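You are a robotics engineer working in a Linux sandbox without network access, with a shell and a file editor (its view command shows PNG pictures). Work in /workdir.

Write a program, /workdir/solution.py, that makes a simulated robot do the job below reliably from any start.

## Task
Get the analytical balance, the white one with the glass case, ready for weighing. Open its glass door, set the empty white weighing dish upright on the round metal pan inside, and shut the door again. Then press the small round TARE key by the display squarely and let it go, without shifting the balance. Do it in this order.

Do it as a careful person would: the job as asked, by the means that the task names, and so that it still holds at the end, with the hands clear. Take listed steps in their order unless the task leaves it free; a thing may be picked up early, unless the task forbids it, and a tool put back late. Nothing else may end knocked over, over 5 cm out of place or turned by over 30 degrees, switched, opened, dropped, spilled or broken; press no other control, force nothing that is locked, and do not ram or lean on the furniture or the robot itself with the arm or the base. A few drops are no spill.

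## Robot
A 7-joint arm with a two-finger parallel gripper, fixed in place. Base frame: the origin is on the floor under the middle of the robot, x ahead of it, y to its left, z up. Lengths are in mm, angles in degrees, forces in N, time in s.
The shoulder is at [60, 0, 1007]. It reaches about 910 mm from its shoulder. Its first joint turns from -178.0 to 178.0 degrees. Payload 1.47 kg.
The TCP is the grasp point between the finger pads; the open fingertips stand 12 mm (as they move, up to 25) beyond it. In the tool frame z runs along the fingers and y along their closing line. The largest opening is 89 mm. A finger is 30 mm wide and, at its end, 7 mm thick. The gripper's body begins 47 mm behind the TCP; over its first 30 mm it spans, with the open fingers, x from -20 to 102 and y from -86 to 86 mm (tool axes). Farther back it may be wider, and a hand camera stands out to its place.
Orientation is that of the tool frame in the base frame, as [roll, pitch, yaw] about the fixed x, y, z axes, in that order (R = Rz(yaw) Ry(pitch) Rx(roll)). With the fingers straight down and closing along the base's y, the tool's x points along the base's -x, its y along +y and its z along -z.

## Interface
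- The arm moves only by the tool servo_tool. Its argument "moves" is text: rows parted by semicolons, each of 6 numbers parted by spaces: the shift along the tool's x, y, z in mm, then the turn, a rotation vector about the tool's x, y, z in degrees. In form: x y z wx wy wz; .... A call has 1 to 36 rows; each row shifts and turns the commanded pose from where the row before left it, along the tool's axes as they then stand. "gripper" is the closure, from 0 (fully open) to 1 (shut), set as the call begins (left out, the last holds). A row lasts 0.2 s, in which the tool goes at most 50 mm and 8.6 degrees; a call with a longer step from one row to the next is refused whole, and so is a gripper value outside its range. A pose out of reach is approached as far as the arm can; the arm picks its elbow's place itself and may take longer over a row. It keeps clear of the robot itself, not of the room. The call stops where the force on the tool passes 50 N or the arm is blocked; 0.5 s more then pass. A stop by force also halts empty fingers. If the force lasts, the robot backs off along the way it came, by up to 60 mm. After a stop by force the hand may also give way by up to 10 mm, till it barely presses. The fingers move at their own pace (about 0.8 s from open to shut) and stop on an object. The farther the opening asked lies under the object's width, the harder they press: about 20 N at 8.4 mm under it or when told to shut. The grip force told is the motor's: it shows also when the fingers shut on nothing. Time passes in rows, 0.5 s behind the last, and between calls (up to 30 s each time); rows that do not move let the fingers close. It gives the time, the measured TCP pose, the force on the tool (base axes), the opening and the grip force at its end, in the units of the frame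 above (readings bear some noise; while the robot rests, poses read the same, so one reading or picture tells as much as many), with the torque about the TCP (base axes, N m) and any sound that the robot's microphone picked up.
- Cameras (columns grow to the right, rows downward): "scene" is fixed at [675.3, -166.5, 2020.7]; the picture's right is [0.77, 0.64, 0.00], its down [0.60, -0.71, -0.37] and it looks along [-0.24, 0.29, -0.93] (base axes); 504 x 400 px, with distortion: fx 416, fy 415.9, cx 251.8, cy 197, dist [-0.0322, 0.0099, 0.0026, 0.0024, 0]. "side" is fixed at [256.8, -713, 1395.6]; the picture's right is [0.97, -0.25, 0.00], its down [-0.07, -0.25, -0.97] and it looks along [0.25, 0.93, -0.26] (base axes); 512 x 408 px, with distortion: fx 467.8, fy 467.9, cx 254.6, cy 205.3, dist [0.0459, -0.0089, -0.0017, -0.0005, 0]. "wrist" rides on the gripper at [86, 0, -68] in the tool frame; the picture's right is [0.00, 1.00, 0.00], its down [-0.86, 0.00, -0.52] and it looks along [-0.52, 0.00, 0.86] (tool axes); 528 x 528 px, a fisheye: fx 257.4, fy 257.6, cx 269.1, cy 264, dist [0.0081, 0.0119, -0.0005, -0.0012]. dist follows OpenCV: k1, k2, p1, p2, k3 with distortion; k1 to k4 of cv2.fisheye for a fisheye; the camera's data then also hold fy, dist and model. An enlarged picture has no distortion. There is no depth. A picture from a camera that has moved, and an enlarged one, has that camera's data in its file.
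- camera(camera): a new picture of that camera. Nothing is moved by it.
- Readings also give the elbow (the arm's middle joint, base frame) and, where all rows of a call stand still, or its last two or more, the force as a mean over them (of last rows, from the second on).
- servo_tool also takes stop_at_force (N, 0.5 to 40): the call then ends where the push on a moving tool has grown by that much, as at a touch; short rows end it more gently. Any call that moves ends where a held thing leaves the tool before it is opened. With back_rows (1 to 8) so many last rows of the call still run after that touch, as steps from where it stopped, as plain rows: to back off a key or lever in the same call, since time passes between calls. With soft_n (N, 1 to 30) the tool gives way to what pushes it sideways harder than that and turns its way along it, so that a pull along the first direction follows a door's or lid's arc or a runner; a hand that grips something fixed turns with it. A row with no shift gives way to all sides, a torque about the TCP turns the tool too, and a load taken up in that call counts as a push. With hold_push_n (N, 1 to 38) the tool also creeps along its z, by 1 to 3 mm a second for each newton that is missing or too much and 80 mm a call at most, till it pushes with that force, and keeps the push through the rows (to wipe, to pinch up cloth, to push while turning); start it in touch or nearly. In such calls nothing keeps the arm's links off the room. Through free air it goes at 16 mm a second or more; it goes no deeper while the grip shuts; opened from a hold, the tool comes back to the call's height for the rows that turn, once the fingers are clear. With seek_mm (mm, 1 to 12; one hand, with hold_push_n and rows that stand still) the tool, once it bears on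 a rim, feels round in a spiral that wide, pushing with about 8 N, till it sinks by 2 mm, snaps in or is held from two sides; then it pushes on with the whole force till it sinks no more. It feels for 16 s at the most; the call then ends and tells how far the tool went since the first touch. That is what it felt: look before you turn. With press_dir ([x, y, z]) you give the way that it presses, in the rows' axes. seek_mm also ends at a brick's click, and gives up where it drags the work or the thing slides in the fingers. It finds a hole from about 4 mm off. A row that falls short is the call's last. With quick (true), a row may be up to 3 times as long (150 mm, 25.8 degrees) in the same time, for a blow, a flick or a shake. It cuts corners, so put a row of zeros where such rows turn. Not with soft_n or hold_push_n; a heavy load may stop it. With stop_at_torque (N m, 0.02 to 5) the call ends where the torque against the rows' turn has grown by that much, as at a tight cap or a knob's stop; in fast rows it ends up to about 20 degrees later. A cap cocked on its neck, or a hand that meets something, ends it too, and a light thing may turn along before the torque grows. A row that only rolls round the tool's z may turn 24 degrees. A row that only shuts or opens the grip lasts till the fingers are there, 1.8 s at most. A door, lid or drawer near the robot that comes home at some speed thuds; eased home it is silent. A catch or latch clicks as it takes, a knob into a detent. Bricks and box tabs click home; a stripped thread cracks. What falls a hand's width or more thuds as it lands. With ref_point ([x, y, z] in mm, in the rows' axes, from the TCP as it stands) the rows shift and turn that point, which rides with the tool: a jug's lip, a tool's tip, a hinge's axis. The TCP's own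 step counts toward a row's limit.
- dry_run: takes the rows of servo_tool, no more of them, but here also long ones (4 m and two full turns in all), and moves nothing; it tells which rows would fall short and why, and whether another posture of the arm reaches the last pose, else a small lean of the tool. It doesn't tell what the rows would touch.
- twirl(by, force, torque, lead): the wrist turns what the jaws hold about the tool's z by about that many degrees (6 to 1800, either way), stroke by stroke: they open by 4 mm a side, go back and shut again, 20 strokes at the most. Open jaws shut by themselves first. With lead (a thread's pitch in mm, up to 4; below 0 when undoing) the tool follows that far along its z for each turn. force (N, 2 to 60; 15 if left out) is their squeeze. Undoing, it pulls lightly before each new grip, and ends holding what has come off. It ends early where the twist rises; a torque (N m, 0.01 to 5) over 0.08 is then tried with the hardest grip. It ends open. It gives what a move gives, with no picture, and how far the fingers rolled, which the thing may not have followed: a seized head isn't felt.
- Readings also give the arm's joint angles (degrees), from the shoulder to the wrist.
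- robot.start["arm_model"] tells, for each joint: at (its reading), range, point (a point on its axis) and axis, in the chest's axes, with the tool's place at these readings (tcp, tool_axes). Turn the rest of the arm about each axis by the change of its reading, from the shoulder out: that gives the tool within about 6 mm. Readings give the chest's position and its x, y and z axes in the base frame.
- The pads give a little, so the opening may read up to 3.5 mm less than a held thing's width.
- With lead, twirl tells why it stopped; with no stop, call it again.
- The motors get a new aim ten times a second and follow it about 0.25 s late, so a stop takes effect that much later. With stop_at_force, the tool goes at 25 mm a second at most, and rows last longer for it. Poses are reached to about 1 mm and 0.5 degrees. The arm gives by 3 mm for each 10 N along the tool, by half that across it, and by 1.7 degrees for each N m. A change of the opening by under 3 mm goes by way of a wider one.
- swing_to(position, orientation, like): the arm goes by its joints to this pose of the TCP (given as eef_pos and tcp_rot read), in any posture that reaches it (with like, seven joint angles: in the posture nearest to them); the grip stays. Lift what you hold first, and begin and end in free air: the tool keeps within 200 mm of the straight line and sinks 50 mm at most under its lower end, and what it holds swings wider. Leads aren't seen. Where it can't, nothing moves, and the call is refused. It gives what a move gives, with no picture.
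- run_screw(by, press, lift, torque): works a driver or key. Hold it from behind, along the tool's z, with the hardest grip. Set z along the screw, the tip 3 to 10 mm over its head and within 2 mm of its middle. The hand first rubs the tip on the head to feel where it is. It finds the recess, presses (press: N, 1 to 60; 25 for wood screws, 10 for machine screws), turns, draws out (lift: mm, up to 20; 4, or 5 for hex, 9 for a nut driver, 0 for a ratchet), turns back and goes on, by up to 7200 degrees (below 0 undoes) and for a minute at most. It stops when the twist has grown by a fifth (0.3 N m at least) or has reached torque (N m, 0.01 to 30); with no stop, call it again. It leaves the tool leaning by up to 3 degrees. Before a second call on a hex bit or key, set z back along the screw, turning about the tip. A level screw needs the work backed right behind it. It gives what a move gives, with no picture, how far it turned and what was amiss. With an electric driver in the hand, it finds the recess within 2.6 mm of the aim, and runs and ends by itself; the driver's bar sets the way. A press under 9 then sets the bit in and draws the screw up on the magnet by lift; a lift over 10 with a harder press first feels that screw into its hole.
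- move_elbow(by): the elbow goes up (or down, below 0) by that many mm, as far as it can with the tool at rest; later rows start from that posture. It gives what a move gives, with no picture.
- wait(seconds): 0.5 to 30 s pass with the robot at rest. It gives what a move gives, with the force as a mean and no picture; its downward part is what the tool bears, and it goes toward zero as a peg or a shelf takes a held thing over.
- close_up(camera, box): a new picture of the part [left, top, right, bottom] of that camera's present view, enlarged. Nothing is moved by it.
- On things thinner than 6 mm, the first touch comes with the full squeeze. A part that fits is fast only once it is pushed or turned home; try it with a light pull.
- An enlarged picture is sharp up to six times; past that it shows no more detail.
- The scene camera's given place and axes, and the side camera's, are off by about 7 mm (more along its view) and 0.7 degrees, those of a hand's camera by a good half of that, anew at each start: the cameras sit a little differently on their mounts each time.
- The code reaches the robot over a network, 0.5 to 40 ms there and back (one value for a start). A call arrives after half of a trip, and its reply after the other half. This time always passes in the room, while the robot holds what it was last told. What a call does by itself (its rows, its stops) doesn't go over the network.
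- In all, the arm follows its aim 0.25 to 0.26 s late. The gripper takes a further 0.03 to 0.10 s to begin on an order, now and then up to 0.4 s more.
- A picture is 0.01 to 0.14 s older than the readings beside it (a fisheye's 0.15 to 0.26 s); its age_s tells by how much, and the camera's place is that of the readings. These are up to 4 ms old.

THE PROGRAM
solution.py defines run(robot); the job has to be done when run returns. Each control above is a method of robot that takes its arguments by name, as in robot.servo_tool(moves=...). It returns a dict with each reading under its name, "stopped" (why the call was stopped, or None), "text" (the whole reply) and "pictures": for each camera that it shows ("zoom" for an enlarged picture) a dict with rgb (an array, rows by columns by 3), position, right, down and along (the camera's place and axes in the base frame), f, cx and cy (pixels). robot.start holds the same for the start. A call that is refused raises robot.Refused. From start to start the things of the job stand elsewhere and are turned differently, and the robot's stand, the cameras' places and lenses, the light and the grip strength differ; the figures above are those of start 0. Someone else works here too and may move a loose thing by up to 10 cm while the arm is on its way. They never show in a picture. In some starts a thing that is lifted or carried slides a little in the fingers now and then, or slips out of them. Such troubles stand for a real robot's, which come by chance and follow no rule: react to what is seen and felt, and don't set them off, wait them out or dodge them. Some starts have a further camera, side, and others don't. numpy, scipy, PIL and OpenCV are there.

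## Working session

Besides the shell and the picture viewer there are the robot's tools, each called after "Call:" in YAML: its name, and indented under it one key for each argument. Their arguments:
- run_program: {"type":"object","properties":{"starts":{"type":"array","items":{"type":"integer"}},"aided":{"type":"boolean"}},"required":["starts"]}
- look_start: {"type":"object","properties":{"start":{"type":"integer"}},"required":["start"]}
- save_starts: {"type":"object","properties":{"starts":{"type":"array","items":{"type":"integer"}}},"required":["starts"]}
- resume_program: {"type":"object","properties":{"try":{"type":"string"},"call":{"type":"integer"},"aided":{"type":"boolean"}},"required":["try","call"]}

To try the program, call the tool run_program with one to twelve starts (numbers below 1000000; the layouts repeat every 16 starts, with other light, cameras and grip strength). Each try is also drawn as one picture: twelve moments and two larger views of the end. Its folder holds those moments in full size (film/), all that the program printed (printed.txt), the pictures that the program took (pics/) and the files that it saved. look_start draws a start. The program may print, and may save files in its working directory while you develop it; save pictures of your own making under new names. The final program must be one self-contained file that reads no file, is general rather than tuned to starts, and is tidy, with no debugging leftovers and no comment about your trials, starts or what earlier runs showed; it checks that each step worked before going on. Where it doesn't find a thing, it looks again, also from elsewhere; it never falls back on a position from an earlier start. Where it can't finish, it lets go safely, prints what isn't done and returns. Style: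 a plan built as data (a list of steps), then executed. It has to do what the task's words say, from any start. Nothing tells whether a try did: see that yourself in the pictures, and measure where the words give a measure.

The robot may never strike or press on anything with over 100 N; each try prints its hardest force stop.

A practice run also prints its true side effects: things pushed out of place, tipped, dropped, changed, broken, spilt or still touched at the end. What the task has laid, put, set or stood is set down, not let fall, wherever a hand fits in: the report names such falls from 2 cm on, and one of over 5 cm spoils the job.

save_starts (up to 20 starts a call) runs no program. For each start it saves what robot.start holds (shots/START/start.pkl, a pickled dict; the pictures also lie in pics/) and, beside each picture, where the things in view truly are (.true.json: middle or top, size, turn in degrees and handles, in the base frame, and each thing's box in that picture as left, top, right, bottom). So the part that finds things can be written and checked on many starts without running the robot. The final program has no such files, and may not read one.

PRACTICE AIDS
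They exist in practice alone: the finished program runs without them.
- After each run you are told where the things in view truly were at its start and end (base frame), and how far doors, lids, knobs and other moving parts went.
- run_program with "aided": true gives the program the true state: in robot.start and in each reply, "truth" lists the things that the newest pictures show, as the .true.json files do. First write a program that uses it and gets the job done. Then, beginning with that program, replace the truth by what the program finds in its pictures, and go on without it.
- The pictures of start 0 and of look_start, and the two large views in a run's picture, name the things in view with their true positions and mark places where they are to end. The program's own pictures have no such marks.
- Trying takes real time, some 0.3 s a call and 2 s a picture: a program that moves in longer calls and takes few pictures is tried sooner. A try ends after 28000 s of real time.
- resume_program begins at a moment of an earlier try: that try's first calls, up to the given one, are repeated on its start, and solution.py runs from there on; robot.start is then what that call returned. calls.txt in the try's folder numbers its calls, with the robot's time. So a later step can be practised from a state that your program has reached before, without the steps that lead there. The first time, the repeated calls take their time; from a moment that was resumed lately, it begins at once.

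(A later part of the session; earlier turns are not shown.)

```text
   #85 dish [ -49.8 -250.3   -0.3] tilt 1 support 0.53 err [-23.9  62.5   0.1] 0
   #88 rings 39.7 [([-27.0, -313.0], 0.64), ([27.0, -395.0], 0.23)] 
   #88 dish [ -27.  -313.5   -0.1] tilt 1 support 0.96 err [-1.1 -0.7  0.3] 0
   #88 dish [  27.5 -392.7    1.1] tilt 1 support 0.25 err [ 53.4 -79.8   1.4] 0
   #91 rings 39.7 [([-27.0, -313.0], 0.32), ([-41.0, -441.0], 0.28)] 
   #91 dish [ -27.1 -313.5    0.1] tilt 1 support 1.00 err [-1.2 -0.7  0.4] 0
   #91 dish [ -41.3 -440.7   -0.4] tilt 1 support 0.27 err [ -15.4 -127.9   -0.1] 0
   #95 ease 34 after 0 swings [ 79. -46. -41. 150. -46.  32.  23.]
   #99 dish [-0.3  1.9 97.1] tilt 2 support 0.96 err [-1.4 -0.4  0.5] 0
   #102 servo_tool t168 at [  0.7   0.7 100.2] F [-0.1 -0.   0.3] open 79.7 stopped in row 12: the force on the tool changed by as much as was asked; the commanded pose now lies on the row's line, as far along as the tool got ["stopped in row 12: the force on the tool changed by as much as was asked; the commanded pose now lies on the row's line, as far along as the tool got"]
   #110 rings 39.7 [([0.0, 0.0], 0.75)] 
   #110 dish [-0.3 -0.6 74.1] tilt 1 support 0.90 err [-1.5 -1.1  0.5] 0
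Done: set the dish on the pan.
   #138 servo_tool t231 at [-118.2  -74.7  291.3] F [-2.9  3.   0.2] open 7.9  ['heard: click']
   #147 balance err [-0.  -1.3  0.2] -0.10 [0.79] 
   #147 door 0.1 support 1.00 true 0.0
Done: shut the glass door.
   #154 servo_tool t258 at [-191.7  -49.9   93.4] F [-0.4 -0.5  0. ] open 0.0  ['a touch in row 25; it went on from row 29', 'heard: click']
Done: press TARE.
Done: take the hand clear.
real 409 s

start 8: the program ran to its end; ended at 255 s after 153 calls; force stops 0; side effects: none; picture: runs/007_start8/film.png
truly, at the start (base frame, mm): analytical balance door middle [582.0, -52.0, 1118.0], turned to 0.0 degrees (shut 0.0, open 100.0); weighing dish middle [498.0, -226.0, 912.0], turned 74.0 degrees; analytical balance pan top [670.0, -50.0, 974.0], turned 0.0 degrees; analytical balance tare key middle [490.0, -100.0, 956.0], slid to -0.0 (shut 0.0, open 2.0)
truly, at the end (base frame, mm): analytical balance door middle [582.0, -52.0, 1118.0], turned to 0.0 degrees (shut 0.0, open 100.0); weighing dish middle [670.0, -48.0, 986.0], turned 14.0 degrees; analytical balance pan top [670.0, -50.0, 974.0], turned 0.0 degrees; analytical balance tare key middle [490.0, -100.0, 956.0], slid to -0.0 (shut 0.0, open 2.0); analytical balance middle [637.0, -50.0, 1092.0], turned 0.0 degrees; analytical balance weighing pan middle [670.0, -50.0, 970.0], slid to 0.0 (shut 0.0, open 1.0)
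truly, parts that move: analytical balance door turns from 0 (shut) to 100 (open) degrees: 0 at the start, 0 to 97.4 on the way, 0 at the end; analytical balance tare key slides from 0 (shut) to 2 (open) mm: -0 at the start, -0 to -0 on the way, -0 at the end; analytical balance weighing pan slides from 0 (shut) to 1 (open) mm: -0 at the start, -0 to 0.1 on the way, 0 at the end; archive drawer slides from 0 (shut) to 380 (open) mm: 0 at the start, 0 to 0 on the way, 0 at the end; storage drawer slides from 0 (shut) to 380 (open) mm: 0 at the start, 0 to 0 on the way, 0 at the end
82.0], 0.32)] [array([ -81.7, -532.6])]
   yaw 60
   #72 ease 97 after 1 swings [ 21. -45. -33. 125. -37.  58.  23.]
   #76 rings 39.7 [([-171.0, -176.0], 0.66), ([-265.0, -106.0], 0.37)] 
   #76 dish [-171.7 -176.2   -0.8] tilt 0 support 0.94 err [-0.2 -1.1 -1.6] 0
   #76 dish [-266.5 -105.2   -0.8] tilt 0 support 0.42 err [-95.   69.9  -1.6] 0
   #79 rings 39.7 [([-172.0, -176.0], 0.66), ([-254.0, -56.0], 0.38)] 
   #79 dish [-171.9 -176.6   -0.3] tilt 0 support 0.96 err [-0.4 -1.5 -1.2] 0
   #79 dish [-253.2  -57.8   -0.9] tilt 0 support 0.21 err [-81.8 117.2  -1.8] 0
   #82 rings 39.7 [([-172.0, -177.0], 0.36), ([-252.0, -59.0], 0.31)] 
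   #82 dish [-172.1 -176.5   -0.4] tilt 0 support 0.96 err [-0.7 -1.4 -1.3] 0
   #82 dish [-251.7  -59.9   -0.6] tilt 1 support 0.31 err [-80.1 115.2  -1.4] 0
   #85 ease 67 after 1 swings [ 73. -76. -71. 102. -37.  84. -58.]
   #87 ease 34 after 0 swings [ 49. -46. -52. 144. -57.  36.  32.]
   #91 dish [ 2.9 -1.1 98.6] tilt 2 support 0.96 err [-2.5 -1.3 -1.3] 0
   #94 servo_tool t157 at [ -0.8   1.6 100.6] F [-0.7 -0.6  0.6] open 79.1 stopped in row 12: the force on the tool changed by as much as was asked; the commanded pose now lies on the row's line, as far along as the tool got ["stopped in row 12: the force on the tool changed by as much as was asked; the commanded pose now lies on the row's line, as far along as the tool got"]
   #102 rings 39.7 [([-2.0, 0.0], 0.79)] 
   #102 dish [-1.3  1.1 74.1] tilt 0 support 0.94 err [-3.2 -0.8 -0.8] 0
Done: set the dish on the pan.
   #125 servo_tool t207 at [-228.3   -5.4  292.7] F [ 4.   3.7 -0.3] open 8.0  []
   #127 servo_tool t211 at [-183.7  -48.1  292.8] F [-1.4 -0.6  3.3] open 8.0  []
   #129 servo_tool t215 at [-129.2  -72.4  293. ] F [0.2 2.7 2.4] open 8.0  []
   #130 servo_tool t220 at [-119.4  -74.5  292.9] F [ 0.8 -0.   1.4] open 8.0 stopped in row 23: the force on the tool changed by as much as was asked; the commanded pose now lies on the row's line, as far along as the tool got ['heard: click', "stopped in row 23: the force on the tool changed by as much as was asked; the commanded pose now lies on the row's line, as far along as the tool got"]
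   #140 balance err [-1.4 -0.7 -1. ] 0.20 [0.82] 
   #140 door 0.0 support 1.00 true 0.0
Done: shut the glass door.
   #147 servo_tool t248 at [-191.4  -49.6   95.4] F [ 1.  -1.1  0.2] open 0.0  ['a touch in row 24; it went on from row 33', 'heard: click, click']
Done: press TARE.
Done: take the hand clear.
real 387 s

start 9: the program ran to its end; ended at 291 s after 178 calls; force stops 0; side effects: none; picture: runs/007_start9/film.png
truly, at the start (base frame, mm): analytical balance door middle [520.0, 233.0, 1118.0], turned to 0.0 degrees (shut 0.0, open 100.0); weighing dish middle [690.0, 18.0, 912.0], turned -24.0 degrees; analytical balance pan top [580.0, 297.0, 974.0], turned 45.0 degrees; analytical balance tare key middle [488.0, 134.0, 956.0], slid to -0.0 (shut 0.0, open 2.0)
truly, at the end (base frame, mm): analytical balance door middle [520.0, 233.0, 1118.0], turned to 0.0 degrees (shut 0.0, open 100.0); weighing dish middle [580.0, 299.0, 986.0], turned -9.0 degrees; analytical balance pan top [580.0, 297.0, 974.0], turned 45.0 degrees; analytical balance tare key middle [488.0, 134.0, 956.0], slid to -0.0 (shut 0.0, open 2.0); analytical balance middle [557.0, 274.0, 1092.0], turned 45.0 degrees; analytical balance weighing pan middle [580.0, 297.0, 970.0], slid to 0.0 (shut 0.0, open 1.0)
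truly, parts that move: analytical balance door turns from 0 (shut) to 100 (open) degrees: 0 at the start, 0 to 97.4 on the way, 0 at the end; analytical balance tare key slides from 0 (shut) to 2 (open) mm: -0 at the start, -0 to -0 on the way, -0 at the end; analytical balance weighing pan slides from 0 (shut) to 1 (open) mm: -0 at the start, -0 to -0 on the way, 0 at the end; archive drawer slides from 0 (shut) to 380 (open) mm: 0 at the start, 0 to 0 on the way, 0 at the end; storage drawer slides from 0 (shut) to 380 (open) mm: 0 at the start, 0 to 0 on the way, 0 at the end
4 rings 39.7 [([-134.0, -281.0], 0.3), ([-108.0, -265.0], 0.28)] 
   #84 dish [-133.5 -281.3   -0.2] tilt 1 support 0.50 err [-12.5  -5.6   0.1] 0
   #84 dish [-107.7 -266.4    0. ] tilt 1 support 0.26 err [13.3  9.2  0.3] 0
   yaw -15
   #88 rings 39.7 [([-122.0, -275.0], 0.63), ([-156.0, -217.0], 0.37)] 
   #88 dish [-120.4 -275.4    0.2] tilt 1 support 0.92 err [0.6 0.2 0.4] 0
   #88 dish [-156.7 -217.6   -0.8] tilt 1 support 0.42 err [-35.7  58.1  -0.6] 0
   yaw -15
   #92 rings 39.7 [([-120.0, -275.0], 0.69), ([-134.0, -211.0], 0.38)] 
   #92 dish [-119.9 -275.     0.1] tilt 1 support 0.98 err [1.1 0.7 0.3] 0
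   #92 dish [-135.5 -212.    -0.4] tilt 1 support 0.69 err [-14.5  63.6  -0.2] 0
   #95 rings 39.7 [([-120.0, -275.0], 0.57), ([-52.0, -163.0], 0.23)] 
   #95 dish [-120.  -275.4   -0.1] tilt 1 support 0.98 err [1.  0.2 0.1] 0
   #95 dish [ -52.3 -164.7    0. ] tilt 1 support 0.23 err [ 68.7 111.    0.2] 0
   #98 rings 39.7 [([-120.0, -273.0], 0.31), ([-60.0, -325.0], 0.23)] 
   #98 dish [-120.2 -275.3   -0.1] tilt 1 support 1.00 err [0.8 0.4 0.1] 0
   #98 dish [ -60.2 -326.     0.7] tilt 1 support 0.12 err [ 60.8 -50.4   0.9] 0
   #102 ease 34 after 0 swings [ 76. -45. -52. 145. -39.  30.   4.]
   #106 dish [ 3.6 -1.  98. ] tilt 1 support 0.96 err [0.8 0.3 0.2] 0
   #116 rings 39.7 [([-0.0, 2.0], 0.78)] 
   #116 dish [-0.2  1.4 74.4] tilt 1 support 0.96 err [-0.9  0.8  0.6] 0
Done: set the dish on the pan.
   #144 servo_tool t239 at [-119.3  -75.9  291.1] F [ 0.1  0.9 -0.1] open 8.0 stopped in row 27: the force on the tool changed by as much as was asked; the commanded pose now lies on the row's line, as far along as the tool got ['heard: click', "stopped in row 27: the force on the tool changed by as much as was asked; the commanded pose now lies on the row's line, as far along as the tool got"]
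   #154 balance err [1.2 0.5 0.2] 0.02 [0.78] 
   #154 door 0.1 support 1.00 true 0.0
Done: shut the glass door.
   #161 servo_tool t266 at [-189.7  -50.    88.9] F [0.1 0.8 0.4] open 0.0  ['a touch in row 27; it went on from row 34', 'heard: click']
   #162 REFUSED servo_tool back_rows goes with stop_at_force, without reach_with, and is less than the rows 
Could not press TARE: back_rows goes with stop_at_force, without reach_with, and is less than the rows.
   #172 servo_tool t284 at [-192.2  -50.8   93.5] F [-0.8 -0.1  0.1] open 0.0  ['a touch in row 24; it went on from row 33', 'heard: click']
Done: press TARE.
Done: take the hand clear.
real 454 s

start 11: the program ran to its end; ended at 289 s after 190 calls; force stops 0; side effects: none; picture: runs/007_start11/film.png
truly, at the start (base frame, mm): analytical balance door middle [152.0, 582.0, 1118.0], turned to 0.0 degrees (shut 0.0, open 100.0); weighing dish middle [388.0, 503.0, 912.0], turned 176.0 degrees; analytical balance pan top [150.0, 670.0, 974.0], turned 90.0 degrees; analytical balance tare key middle [200.0, 490.0, 956.0], slid to -0.0 (shut 0.0, open 2.0)
truly, at the end (base frame, mm): analytical balance door middle [152.0, 582.0, 1118.0], turned to 0.0 degrees (shut 0.0, open 100.0); weighing dish middle [148.0, 670.0, 986.0], turned -166.0 degrees; analytical balance pan top [150.0, 670.0, 974.0], turned 90.0 degrees; analytical balance tare key middle [200.0, 490.0, 956.0], slid to -0.0 (shut 0.0, open 2.0); analytical balance middle [150.0, 637.0, 1092.0], turned 90.0 degrees; analytical balance weighing pan middle [150.0, 670.0, 970.0], slid to 0.0 (shut 0.0, open 1.0)
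truly, parts that move: analytical balance door turns from 0 (shut) to 100 (open) degrees: 0 at the start, 0 to 97.6 on the way, 0 at the end; analytical balance tare key slides from 0 (shut) to 2 (open) mm: -0 at the start, -0 to -0 on the way, -0 at the end; analytical balance weighing pan slides from 0 (shut) to 1 (open) mm: -0 at the start, -0 to -0 on the way, 0 at the end; archive drawer slides from 0 (shut) to 380 (open) mm: 0 at the start, 0 to 0 on the way, 0 at the end; storage drawer slides from 0 (shut) to 380 (open) mm: 0 at the start, 0 to 0 on the way, 0 at the end
dish [-168.2 -237.8   -0.4] tilt 1 support 0.94 err [-1.6  1.2  0.1] 0
   #94 dish [ -68.9 -154.1   -2. ] tilt 1 support 0.23 err [97.7 84.8 -1.4] 0
   #97 rings 39.7 [([-182.0, -244.0], 0.33), ([-70.0, -158.0], 0.31)] 
   #97 dish [-182.1 -244.    -0.3] tilt 1 support 0.29 err [-15.5  -5.    0.2] 0
   #97 dish [ -70.8 -157.9   -2.2] tilt 1 support 0.25 err [95.8 81.  -1.6] 0
Could not set the dish on the pan: the dish is no longer where it was.
   #108 rings 39.7 [([-168.0, -238.0], 0.79), ([-76.0, -478.0], 0.43), ([8.0, 12.0], 0.42)] 
   #108 dish [-167.6 -238.2   -0.3] tilt 1 support 0.94 err [-0.9  0.7  0.2] 0
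   #108 dish [ -75.5 -478.6   -1. ] tilt 4 support 0.60 err [  91.4 -240.6   -0.5] 0
   #108 dish [ 9.7 13.3  0.8] tilt 0 support 0.28 err [176.2 252.2   1.4] 0
   #108 rings 39.5 [([-24.0, -18.0], 0.71), ([-50.0, -380.0], 0.52), ([-0.0, -800.0], 0.51), ([-170.0, -224.0], 0.43), ([-56.0, -414.0], 0.38)] [array([ -48.9, -381.1])]
   yaw -15
   #112 rings 39.7 [([-168.0, -238.0], 0.64), ([-180.0, -174.0], 0.38)] 
   #112 dish [-168.3 -238.1   -0.3] tilt 1 support 0.96 err [-1.6  0.8  0.2] 0
   #112 dish [-178.5 -173.9   -1.1] tilt 1 support 0.58 err [-11.9  65.1  -0.6] 0
   #115 rings 39.7 [([-168.0, -238.0], 0.57), ([-68.0, -156.0], 0.34)] 
   #115 dish [-168.5 -238.    -0.4] tilt 1 support 0.96 err [-1.8  0.9  0.1] 0
   #115 dish [ -69.6 -156.4   -2.6] tilt 1 support 0.23 err [97.1 82.6 -2.1] 0
   #118 rings 39.7 [([-168.0, -238.0], 0.34), ([-70.0, -158.0], 0.32)] 
   #118 dish [-168.3 -238.4   -0.2] tilt 1 support 0.96 err [-1.6  0.5  0.3] 0
   #118 dish [ -71.  -157.4   -2.6] tilt 1 support 0.23 err [95.7 81.5 -2.1] 0
   #122 ease 19 after 0 swings [ 61. -15.  18. 135.  30.  22. -34.]
   #126 dish [  1.8  -0.1 100.8] tilt 2 support 0.96 err [-2.3 -0.2  0.3] 0
   #136 rings 39.7 [([-2.0, 2.0], 0.81)] 
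   #136 dish [-1.9  1.7 74.1] tilt 1 support 1.00 err [-3.2  0.9  0.6] 0
Done: set the dish on the pan.
   #140 ease 41 after 3 swings [ 85. -24. -14. 101.   8.  64. -22.]
   #156 ease 37 after 1 swings [ 98. -25. -23. 100.   1.  64. -16.]
   #168 servo_tool t253 at [-117.2  -76.3  291.1] F [-0.5 -1.4 -0.4] open 8.0  ['heard: click']
   #177 balance err [-1.2  1.1  0.6] 0.15 [0.85] 
   #177 door 0.2 support 1.00 true 0.0
Done: shut the glass door.
   #184 servo_tool t282 at [-190.8  -51.2   87.8] F [-0.1 -0.5 -0.3] open 0.2  ['a touch in row 32; it went on from row 33', 'heard: click, click']
Done: press TARE.
Done: take the hand clear.
real 468 s

start 12: the program ran to its end; ended at 394 s after 281 calls; force stops 0; side effects: none; picture: runs/007_start12/film.png
truly, at the start (base frame, mm): analytical balance door middle [202.0, 532.0, 1118.0], turned to 0.0 degrees (shut 0.0, open 100.0); weighing dish middle [392.0, 530.0, 912.0], turned -29.0 degrees; analytical balance pan top [200.0, 620.0, 974.0], turned 90.0 degrees; analytical balance tare key middle [250.0, 440.0, 956.0], slid to -0.0 (shut 0.0, open 2.0)
truly, at the end (base frame, mm): analytical balance door middle [202.0, 532.0, 1118.0], turned to 0.0 degrees (shut 0.0, open 100.0); weighing dish middle [199.0, 620.0, 986.0], turned -54.0 degrees; analytical balance pan top [200.0, 620.0, 974.0], turned 90.0 degrees; analytical balance tare key middle [250.0, 440.0, 956.0], slid to -0.0 (shut 0.0, open 2.0); analytical balance middle [200.0, 587.0, 1092.0], turned 90.0 degrees; analytical balance weighing pan middle [200.0, 620.0, 970.0], slid to 0.0 (shut 0.0, open 1.0)
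truly, parts that move: analytical balance door turns from 0 (shut) to 100 (open) degrees: 0 at the start, 0 to 97.6 on the way, 0 at the end; analytical balance tare key slides from 0 (shut) to 2 (open) mm: -0 at the start, -0 to -0 on the way, -0 at the end; analytical balance weighing pan slides from 0 (shut) to 1 (open) mm: -0 at the start, -0 to 0.1 on the way, 0 at the end; archive drawer slides from 0 (shut) to 380 (open) mm: 0 at the start, 0 to 0 on the way, 0 at the end; storage drawer slides from 0 (shut) to 380 (open) mm: 0 at the start, 0 to 0 on the way, 0 at the end
 [-0.1 -0.9  0.2] 0
   #193 dish [-122.3  -95.9    1.7] tilt 1 support 0.34 err [-31.8  96.1   1.2] 0
   #196 rings 39.7 [([-77.0, -199.0], 0.36), ([-49.0, -85.0], 0.31)] 
   #196 dish [ -77.3 -196.6    0.7] tilt 1 support 0.62 err [13.2 -4.5  0.2] 0
   #196 dish [-48.2 -84.6   2. ] tilt 1 support 0.27 err [ 42.3 107.5   1.5] 0
   yaw 30
   #200 rings 39.7 [([-91.0, -193.0], 0.67), ([-95.0, -163.0], 0.3)] 
   #200 dish [ -90.4 -192.8    0.4] tilt 1 support 1.00 err [ 0.1 -0.8 -0.1] 0
   #200 dish [ -96.2 -161.9    0.8] tilt 1 support 0.46 err [-5.6 30.2  0.3] 0
   yaw 30
   #204 rings 39.7 [([-90.0, -193.0], 0.67), ([-114.0, -265.0], 0.27)] 
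   #204 dish [ -90.6 -192.8    0.5] tilt 1 support 1.00 err [-0.1 -0.7 -0. ] 0
   #204 dish [-115.2 -263.7   -0.4] tilt 1 support 0.30 err [-24.8 -71.6  -0.9] 0
   #207 rings 39.7 [([-91.0, -193.0], 0.58), ([-123.0, -97.0], 0.26)] 
   #207 dish [ -90.6 -193.     0.4] tilt 1 support 0.98 err [-0.1 -0.9 -0.1] 0
   #207 dish [-122.8  -96.4    1. ] tilt 1 support 0.28 err [-32.3  95.6   0.5] 0
   #210 rings 39.7 [([-91.0, -193.0], 0.37), ([-121.0, -95.0], 0.35)] 
   #210 dish [ -90.7 -192.9    0.3] tilt 1 support 0.97 err [-0.2 -0.8 -0.2] 0
   #210 dish [-121.7  -95.2    1.1] tilt 1 support 0.23 err [-31.2  96.9   0.6] 0
   #214 ease 34 after 0 swings [-48.  40. 122. 139. -43.  29.  11.]
   #218 dish [ 1.6 -0.6 98. ] tilt 2 support 0.75 err [-0.5 -0.7 -0.5] 2
   #221 servo_tool t295 at [  0.7   0.4 100.6] F [-0.4 -0.4  1. ] open 76.2 stopped in row 11: the force on the tool changed by as much as was asked; the commanded pose now lies on the row's line, as far along as the tool got ["stopped in row 11: the force on the tool changed by as much as was asked; the commanded pose now lies on the row's line, as far along as the tool got"]
   #229 rings 39.7 [([0.0, 0.0], 0.76)] 
   #229 dish [-0.5  0.6 74.1] tilt 1 support 1.00 err [-0.6  0.  -0.4] 0
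Done: set the dish on the pan.
   #247 ease 33 after 2 swings [-41.  50. 139. 100. -36.  77.   2.]
   #255 servo_tool t349 at [-207.3  -31.1  291. ] F [ 0.   0.2 -4.5] open 8.1  []
   #259 servo_tool t360 at [-118.6  -75.4  291. ] F [ 2.1  1.  -0.9] open 8.1  ['heard: click']
   #268 balance err [ 0.4  0.6 -0.5] 0.06 [0.87] 
   #268 door 0.1 support 1.00 true 0.0
Done: shut the glass door.
   #275 servo_tool t387 at [-192.2  -49.7   94.1] F [-0.4  0.6 -0.1] open 0.0  ['a touch in row 26; it went on from row 33', 'heard: click']
Done: press TARE.
Done: take the hand clear.
real 599 s

start 13: the program ran to its end; ended at 264 s after 164 calls; force stops 0; side effects: none; picture: runs/007_start13/film.png
truly, at the start (base frame, mm): analytical balance door middle [202.0, 533.0, 1118.0], turned to 0.0 degrees (shut 0.0, open 100.0); weighing dish middle [463.0, 437.0, 912.0], turned -132.0 degrees; analytical balance pan top [200.0, 620.0, 974.0], turned 90.0 degrees; analytical balance tare key middle [250.0, 440.0, 956.0], slid to -0.0 (shut 0.0, open 2.0)
truly, at the end (base frame, mm): analytical balance door middle [202.0, 533.0, 1118.0], turned to 0.0 degrees (shut 0.0, open 100.0); weighing dish middle [199.0, 620.0, 986.0], turned 166.0 degrees; analytical balance pan top [200.0, 620.0, 974.0], turned 90.0 degrees; analytical balance tare key middle [250.0, 440.0, 956.0], slid to -0.0 (shut 0.0, open 2.0); analytical balance middle [200.0, 588.0, 1092.0], turned 90.0 degrees; analytical balance weighing pan middle [200.0, 620.0, 970.0], slid to 0.0 (shut 0.0, open 1.0)
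truly, parts that move: analytical balance door turns from 0 (shut) to 100 (open) degrees: 0 at the start, 0 to 98 on the way, 0 at the end; analytical balance tare key slides from 0 (shut) to 2 (open) mm: -0 at the start, -0 to -0 on the way, -0 at the end; analytical balance weighing pan slides from 0 (shut) to 1 (open) mm: -0 at the start, -0 to 0.1 on the way, 0 at the end; archive drawer slides from 0 (shut) to 380 (open) mm: 0 at the start, 0 to 0 on the way, 0 at the end; storage drawer slides from 0 (shut) to 380 (open) mm: 0 at the start, 0 to 0 on the way, 0 at the end
 support 0.94 err [-0.6  0.6 -0.5] 0
   #69 dish [ 5.7 21.8  0.2] tilt 1 support 0.29 err [188.5 285.2  -0. ] 0
   #69 dish [27.7 38.2  0.1] tilt 1 support 0.27 err [210.2 301.9  -0.1] 0
   #69 rings 39.5 [([-48.0, -380.0], 0.56), ([-24.0, -18.0], 0.52), ([-2.0, -84.0], 0.33), ([-190.0, -164.0], 0.29), ([-132.0, -74.0], 0.29)] [array([ -46.8, -380.7])]
   yaw 60
   #74 ease 40 after 5 swings [ 34. -24.  11. 118.  23.  49. -28.]
   #78 rings 39.7 [([-183.0, -263.0], 0.69), ([-191.0, -195.0], 0.55)] 
   #78 dish [-183.3 -263.6   -0.2] tilt 0 support 0.98 err [-0.6  0.  -0.4] 0
   #78 dish [-191.8 -194.9   -0.4] tilt 0 support 0.35 err [-9.1 68.8 -0.6] 0
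   #81 rings 39.7 [([-183.0, -264.0], 0.55), ([-187.0, -234.0], 0.38)] 
   #81 dish [-183.1 -263.5    0.2] tilt 0 support 0.95 err [-0.4  0.2  0. ] 0
   #81 dish [-187.  -234.1   -0.2] tilt 0 support 0.35 err [-4.2 29.6 -0.4] 0
   #84 rings 39.7 [([-183.0, -263.0], 0.33), ([-185.0, -197.0], 0.31)] 
   #84 dish [-183.3 -263.7    0.2] tilt 0 support 0.96 err [-0.6  0.   0. ] 0
   #84 dish [-185.  -197.4    0.3] tilt 0 support 0.17 err [-2.3 66.2  0.1] 0
   #94 ease 37 after 8 swings [  0.  63.  84.  55. -24. 101. -86.]
   #97 ease 34 after 1 swings [-52.  36. 125. 140. -36.  27.   6.]
   #101 dish [ 1.6  0.4 97.5] tilt 2 support 0.92 err [-1.5 -0.  -0.7] 0
   #104 servo_tool t164 at [  0.4  -0.7 100.5] F [-0.3 -0.8  0.9] open 77.6 stopped in row 13: the force on the tool changed by as much as was asked; the commanded pose now lies on the row's line, as far along as the tool got ["stopped in row 13: the force on the tool changed by as much as was asked; the commanded pose now lies on the row's line, as far along as the tool got"]
   #112 rings 39.7 [([-2.0, -0.0], 0.78)] 
   #112 dish [-1.2 -0.2 74.2] tilt 1 support 0.92 err [-1.7 -0.5  0. ] 0
Done: set the dish on the pan.
   #130 ease 26 after 2 swings [-45.  47. 139. 100. -32.  75.  -0.]
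   #138 servo_tool t218 at [-208.4  -30.1  292.5] F [2.  2.3 2.2] open 8.1  []
   #140 servo_tool t222 at [-161.   -62.6  292.3] F [-0.1  1.2  3.8] open 8.1  []
   #142 servo_tool t230 at [-119.   -75.8  292.3] F [ 0.8  0.5 -0.5] open 8.1  ['heard: click']
   #151 balance err [-0.3  1.  -0.2] -0.09 [0.84] 
   #151 door 0.4 support 1.00 true 0.0
Done: shut the glass door.
   #158 servo_tool t256 at [-192.5  -51.4   93.7] F [0.  0.2 0.1] open 0.0  ['a touch in row 22; it went on from row 31', 'heard: click, click, click']
Done: press TARE.
Done: take the hand clear.
real 421 s

start 14: the program ran to its end; ended at 258 s after 155 calls; force stops 0; side effects: none; picture: runs/007_start14/film.png
truly, at the start (base frame, mm): analytical balance door middle [555.0, 269.0, 1118.0], turned to 0.0 degrees (shut 0.0, open 100.0); weighing dish middle [639.0, 27.0, 912.0], turned 50.0 degrees; analytical balance pan top [615.0, 332.0, 974.0], turned 45.0 degrees; analytical balance tare key middle [523.0, 170.0, 956.0], slid to -0.0 (shut 0.0, open 2.0)
truly, at the end (base frame, mm): analytical balance door middle [555.0, 269.0, 1118.0], turned to 0.0 degrees (shut 0.0, open 100.0); weighing dish middle [615.0, 333.0, 986.0], turned 72.0 degrees; analytical balance pan top [615.0, 332.0, 974.0], turned 45.0 degrees; analytical balance tare key middle [523.0, 170.0, 956.0], slid to -0.0 (shut 0.0, open 2.0); analytical balance middle [592.0, 309.0, 1092.0], turned 45.0 degrees; analytical balance weighing pan middle [615.0, 332.0, 970.0], slid to 0.0 (shut 0.0, open 1.0)
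truly, parts that move: analytical balance door turns from 0 (shut) to 100 (open) degrees: 0 at the start, 0 to 97.8 on the way, 0 at the end; analytical balance tare key slides from 0 (shut) to 2 (open) mm: -0 at the start, -0 to -0 on the way, -0 at the end; analytical balance weighing pan slides from 0 (shut) to 1 (open) mm: -0 at the start, -0 to 0.1 on the way, 0 at the end; archive drawer slides from 0 (shut) to 380 (open) mm: 0 at the start, 0 to 0 on the way, 0 at the end; storage drawer slides from 0 (shut) to 380 (open) mm: 0 at the start, 0 to 0 on the way, 0 at the end
ilt 1 support 0.93 err [1.  0.8 0.5] 0
   #70 dish [11.8 26.9  0.6] tilt 2 support 0.34 err [212.4 258.8   0.8] 0
   #70 dish [-194.6 -154.2    0.3] tilt 0 support 0.42 err [ 6.1 78.2  0.6] 0
   #70 rings 39.5 [([-24.0, -18.0], 0.55), ([-80.0, -426.0], 0.42), ([-134.0, -74.0], 0.3), ([2.0, -80.0], 0.29), ([-190.0, -162.0], 0.28)] [array([ -82.1, -424.8])]
   yaw -15
   #74 ease 99 after 4 swings [ 66. -34. -47. 115. -28.  50.   6.]
   #78 rings 39.7 [([-200.0, -231.0], 0.57), ([-78.0, -153.0], 0.28)] 
   #78 dish [-199.6 -231.4    0.2] tilt 1 support 0.88 err [1.  0.8 0.5] 0
   #78 dish [ -79.5 -153.3    2.1] tilt 1 support 0.17 err [121.   79.    2.3] 0
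   #81 rings 39.7 [([-200.0, -233.0], 0.52), ([-82.0, -157.0], 0.3)] 
   #81 dish [-199.7 -231.8   -0.4] tilt 1 support 0.91 err [ 0.8  0.4 -0.2] 0
   #81 dish [ -81.8 -156.9    2. ] tilt 1 support 0.25 err [118.8  75.3   2.2] 0
   #84 rings 39.7 [([-148.0, -120.0], 0.33), ([-200.0, -232.0], 0.32)] 
   #84 dish [-147.1 -120.     1.4] tilt 1 support 0.31 err [ 53.4 112.2   1.6] 0
   #84 dish [-199.8 -232.2   -0.3] tilt 1 support 0.81 err [ 0.8  0.  -0. ] 0
   #89 ease 33 after 1 swings [ 86. -35. -59. 137. -35.  26.   3.]
   #93 dish [ 0.2 -0.5 97.8] tilt 1 support 0.88 err [ 0.5 -0.8 -0. ] 2
   #96 servo_tool t160 at [  1.8   0.7 100.7] F [ 0.1 -0.1  0.6] open 78.8 stopped in row 13: the force on the tool changed by as much as was asked; the commanded pose now lies on the row's line, as far along as the tool got ["stopped in row 13: the force on the tool changed by as much as was asked; the commanded pose now lies on the row's line, as far along as the tool got"]
   #104 rings 39.7 [([-2.0, -0.0], 0.78)] 
   #104 dish [-1.1  0.4 74.2] tilt 1 support 0.96 err [-0.2 -0.5  0.4] 0
Done: set the dish on the pan.
   #132 servo_tool t223 at [-119.8  -75.1  291.9] F [-0.4  1.4  0.1] open 8.2 stopped in row 25: the force on the tool changed by as much as was asked; the commanded pose now lies on the row's line, as far along as the tool got ['heard: click', "stopped in row 25: the force on the tool changed by as much as was asked; the commanded pose now lies on the row's line, as far along as the tool got"]
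   #142 balance err [ 2.1 -0.7  0.3] -0.17 [0.79] 
   #142 door 0.2 support 1.00 true 0.0
Done: shut the glass door.
   #149 servo_tool t250 at [-191.9  -49.2   94.9] F [-0.1 -0.4  0.3] open 0.0  ['a touch in row 23; it went on from row 31', 'heard: click']
Done: press TARE.
Done: take the hand clear.
real 379 s
```

```bash
cd /workdir && ls && cat build.sh && wc -l src/* && cat src/a_head.py src/b_arm.py
```

```text
armfit.py
build.sh
core.py
dev_collect.py
dev_log.py
devlib.py
explore1.py
explore2.py
fake.py
geomfit.py
gf2.py
kin.py
mont.py
my
ov.py
pics
runs
shots
show_truth.py
solution.py
src
start0
study.py
study2.py
study3.py
study4.py
study5.py
t_spot.py
topdown.py
vis.py
why.py
#!/bin/bash
# build.sh [dev tail]  -> solution.py ; core.py is always the plain program
cd /workdir
cat src/a_head.py src/b_arm.py src/c_sight.py src/d_move.py $(ls src/e_job.py 2>/dev/null) > core.py
if [ -n "$1" ]; then cat core.py $@ > solution.py; else cp core.py solution.py; fi
python3 -c "import ast;ast.parse(open('/workdir/solution.py').read())"
   97 src/a_head.py
  124 src/b_arm.py
  269 src/c_sight.py
  109 src/d_move.py
  468 src/e_job.py
 1067 total
"""Get the analytical balance ready: open it, put the dish on the pan, shut it, press TARE.

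Poses are 4x4 matrices, in mm and degrees. Work is laid out in the balance's frame: its origin
is on the bench under the middle of the pan, x points from the door into the case, z up.
"""
from collections import namedtuple
from contextlib import suppress

import cv2
import numpy as np
from scipy.ndimage import gaussian_filter1d, map_coordinates
from scipy.optimize import least_squares
from scipy.spatial.transform import Rotation

X, Y, Z = np.eye(3)


class Trouble(Exception):
    """A step did not work out; the text says what was seen or felt."""


# ---------------------------------------------------------------- poses

def pose(position=(0, 0, 0), turn=(0, 0, 0)):
    """A pose from a position and a rotation vector."""
    T = np.eye(4)
    T[:3, :3] = Rotation.from_rotvec(turn, degrees=True).as_matrix()
    T[:3, 3] = position
    return T


def inverse(T):
    return np.linalg.inv(T)


def apply(T, points):
    return np.asarray(points, float) @ T[:3, :3].T + T[:3, 3]


def turn_of(T):
    return Rotation.from_matrix(T[:3, :3]).as_rotvec(degrees=True)


def hand(position, yaw, pitch):
    """Tool pose: fingers heading along yaw, dipped by pitch, closing level, camera on top."""
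    level = np.eye(4)
    level[:3, :3] = np.c_[Z, -Y, X]
    return pose(position, yaw * Z) @ pose(turn=pitch * Y) @ level


def raised(T, height):
    return pose(height * Z) @ T


def densify(poses, mm, degrees):
    """Straight moves from the first pose through the others, cut into small steps."""
    steps = []
    for A, B in zip(poses, poses[1:]):
        D = inverse(A) @ B
        shift, turn = D[:3, 3], turn_of(D)
        n = int(np.ceil(max(np.linalg.norm(shift) / mm, np.linalg.norm(turn) / degrees, 1)))
        steps += [A @ pose(shift * k / n, turn * k / n) for k in range(1, n + 1)]
    return steps


# ---------------------------------------------------------------- shapes of the things

BENCH_GUESS = 900.0                          # usual bench height; the survey measures it
PAN_TOP, PAN_RADIUS = 74.0, 45.0
PANEL = pose((-180, 0, 55.9), -18 * Y)       # x up the sloping panel, z out of it
PANEL_SPAN = (-22.1, 98.9, 102.0)            # lower edge, upper edge, half width
DISPLAY_SPAN = (32.2, 72.2, 55.0)
KEY, KEY_RADIUS = np.array([0, -50, 2.0]), 11.0
HINGE = np.array([-89.0, 96.0, 0.0])
HANDLE, HANDLE_RADIUS = np.array([-109.0, -75.0, 285.0]), 4.0
DOOR_EDGE = np.array([-88.0, -34.0, 346.0])  # a point on the shut door's top edge
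DISH_RADIUS, DISH_FOOT, DISH_HEIGHT = 39.7, 23.0, 24.0
BEAKER_RADIUS, BEAKER_FOOT, BEAKER_HEIGHT = 39.5, 27.0, 111.0
BEAKER_SLAB = ((-40, -23, 0), (40, 23, BEAKER_HEIGHT))      # three of them cover a beaker

BENCH_BOX = ((-265, -3000, -900), (600, 3000, 0))
BALANCE_BOXES = (
    ((-215, -102, 0), (-160, 102, 63)), ((-160, -102, 0), (-120, 102, 76)),
    ((-120, -102, 0), (-84, 102, 87)),                                        # panel
    ((-84, -102, 0), (150, 102, 59)), ((85, -102, 0), (150, 102, 370)),       # floor, back
    ((-85, 93, 0), (85, 98, 350)), ((-85, -98, 0), (85, -93, 350)),           # side panes
    ((-88, -102, 346), (150, 102, 371)), ((-70, -80, 346), (-35, -45, 386)))  # roof, knob
DOOR_BOXES = (((-91, -100, 88), (-86, 97, 346)), ((-114, -80, 245), (-90, -70, 326)))
ROBOT_BOXES = (((5, -55, 700), (115, 55, 1010)),                              # base frame
               ((-110, 145, 700), (-50, 205, 1500)), ((-150, 100, 1490), (10, 270, 1600)))


def door_turn(angle):
    """Carries what is fixed to the shut door to where it is at this opening angle."""
    return pose(HINGE, -angle * Z) @ pose(-HINGE)


# ---------------------------------------------------------------- the arm's model

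Obstacle = namedtuple("Obstacle", "frame low high")


def gaps(centres, radii, obstacles):
    """The least distance from each set of spheres to any of the boxes."""
    least = np.full(centres.shape[:-2], np.inf)
    for frame, low, high in obstacles:
        local = (centres - frame[:3, 3]) @ frame[:3, :3]
        out = np.maximum(np.subtract(low, local), local - np.array(high))
        distance = np.linalg.norm(np.maximum(out, 0), axis=-1) + np.minimum(out.max(-1), 0)
        least = np.minimum(least, (distance - radii).min(-1))
    return least


def hand_spheres(opening):
    """Spheres (x, y, z, radius in the tool frame) that cover the gripper and its camera."""
    half = opening / 2
    spheres = [(92, 0, -80, 22), (58, 0, -108, 14), (0, 0, -145, 44)]
    for s in (-1, 1):
        spheres += [(x, s * (half + 4), 10, 5) for x in (-11, 11)]
        spheres += [(0, s * (half + 4), -12, 14), (0, s * (half + 14), -35, 15),
                    (0, s * max(half + 30, 45), -55, 12), (0, s * max(half + 15, 45), -80, 12),
                    (0, s * 25, -72, 28), (0, s * 18, -110, 36),
                    (-42, s * 8, -88, 18), (-42, s * 8, -107, 18)]
    return np.array(spheres, float)


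def hand_gap(poses, opening, obstacles):
    spheres = hand_spheres(opening)
    centres = np.array([apply(T, spheres[:, :3]) for T in poses])
    return gaps(centres, spheres[:, 3], obstacles).min()


class Chain:
    """Kinematics of the arm, for many postures (rows of joint angles) at once."""

    # Spheres about the wrist: along the forearm, along the wrist's axis, radius.
    FOREARM = np.array([(0, 20, 46), (0, -20, 45), (0, -52, 45), (-55, -50, 44), (-105, -35, 46),
                        (-165, 0, 50), (-215, 0, 48), (-270, -10, 54)], float)

    def __init__(self, start):
        model = start["arm_model"]
        chest = np.array(start["chest position"], float)
        self.zero = np.array(model["at"], float)
        self.limits = np.array(model["range"], float)
        self.points = np.array(model["point"]) + chest
        self.axes = np.array(model["axis"]) / np.linalg.norm(model["axis"], axis=1)[:, None]
        self.tool = pose(np.array(model["tcp"]) + chest)
        self.tool[:3, :3] = Rotation.from_matrix(np.array(model["tool_axes"]).T).as_matrix()

    def forward(self, Q):
        """Tool poses, and a point and the axis of each joint."""
        T = np.tile(np.eye(4), (len(Q), 1, 1))
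        points, axes = [], []
        for point, axis, angle in zip(self.points, self.axes, np.radians(Q - self.zero).T):
            points.append(T[:, :3, :3] @ point + T[:, :3, 3])
            axes.append(T[:, :3, :3] @ axis)
            joint = np.tile(np.eye(4), (len(Q), 1, 1))
            joint[:, :3, :3] = Rotation.from_rotvec(angle[:, None] * axis).as_matrix()
            joint[:, :3, 3] = point - joint[:, :3, :3] @ point
            T = T @ joint
        return T @ self.tool, np.stack(points, 1), np.stack(axes, 1)

    def jacobian(self, Q):
        """Tool poses and Jacobians, with lengths in units of 300 mm."""
        T, points, axes = self.forward(Q)
        linear = np.cross(axes, T[:, None, :3, 3] - points) / 300
        return T, np.concatenate([linear, axes], 2).transpose(0, 2, 1)

    def reach(self, Q, goal, rounds=2):
        """The least joint motion toward the goal, which is how the arm follows rows."""
        for _ in range(rounds):
            T, J = self.jacobian(Q)
            turn = Rotation.from_matrix(goal[:3, :3] @ T[:, :3, :3].transpose(0, 2, 1))
            error = np.c_[(goal[:3, 3] - T[:, :3, 3]) / 300, turn.as_rotvec()]
            Jt = J.transpose(0, 2, 1)
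            step = (Jt @ np.linalg.solve(J @ Jt + 1e-4 * np.eye(6), error[..., None]))[..., 0]
            Q = Q + np.degrees(step * np.minimum(1, 0.4 / (abs(step).max(1)[:, None] + 1e-9)))
        return Q

    def swivel(self, q, sense, count, step=15.0):
        """Postures that leave the tool where it is, as the elbow swings one way from q."""
        goal = self.forward(q[None])[0][0]
        postures, heading = [], None
        for _ in range(count):
            free = np.linalg.svd(self.jacobian(q[None])[1][0])[2][-1]
            heading = free * (sense * np.sign(free[2]) if heading is None else np.sign(free @ heading))
            q = self.reach((q + step * heading)[None], goal, 3)[0]
            postures.append(q)
        return np.array(postures)

    def ease(self, Q, goal, obstacles):
        """Room to spare, in mm: from obstacles, the robot itself, joint limits and full stretch."""
        T, points, axes = self.forward(Q)
        short = np.linalg.norm(T[:, :3, 3] - goal[:3, 3], axis=1)
        elbow, wrist, flange = points[:, 3], points[:, 5], points[:, 6]
        along, across, ahead = axes[:, 4], axes[:, 5], T[:, :3, 2]
        links = [(wrist + a * along + b * across, r) for a, b, r in self.FOREARM]
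        links += [(flange - back * ahead, 44) for back in (0, 50, 97)]
        links += [((wrist + flange - 97 * ahead) / 2, 45)]
        outer = len(links)
        links += [(elbow + side * axes[:, 3], 55) for side in (-55, 0, 35)]
        links += [(elbow - 60 * axes[:, 3] + 80 * along, 50), ((points[:, 1] + elbow) / 2, 70)]
        centres, radii = np.stack([c for c, _ in links], 1), np.array([r for _, r in links])
        own = [Obstacle(np.eye(4), *box) for box in ROBOT_BOXES]
        limit = np.minimum(Q - self.limits[:, 0], self.limits[:, 1] - Q).min(1)
        agility = np.linalg.svd(self.jacobian(Q)[1], compute_uv=False)[:, -1]
        return np.min([gaps(centres, radii, obstacles), gaps(centres, radii, own[1:]),
                       gaps(centres[:, :outer], radii[:outer], own[:1]),
                       3 * limit - 10, 3 * (166 - Q[:, 3]), 500 * agility - 20, 200 - 25 * short], 0)

    def ease_along(self, Q, start, route):
        """The least ease along a route of (pose, obstacles), and the postures at its end."""
        least = np.full(len(Q), np.inf)
        for goal, obstacles in route:
            for T in densify([start, goal], 25, 7):
                Q = self.reach(Q, T)
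                least = np.minimum(least, self.ease(Q, T, obstacles))
            start = goal
        return least, Q
```

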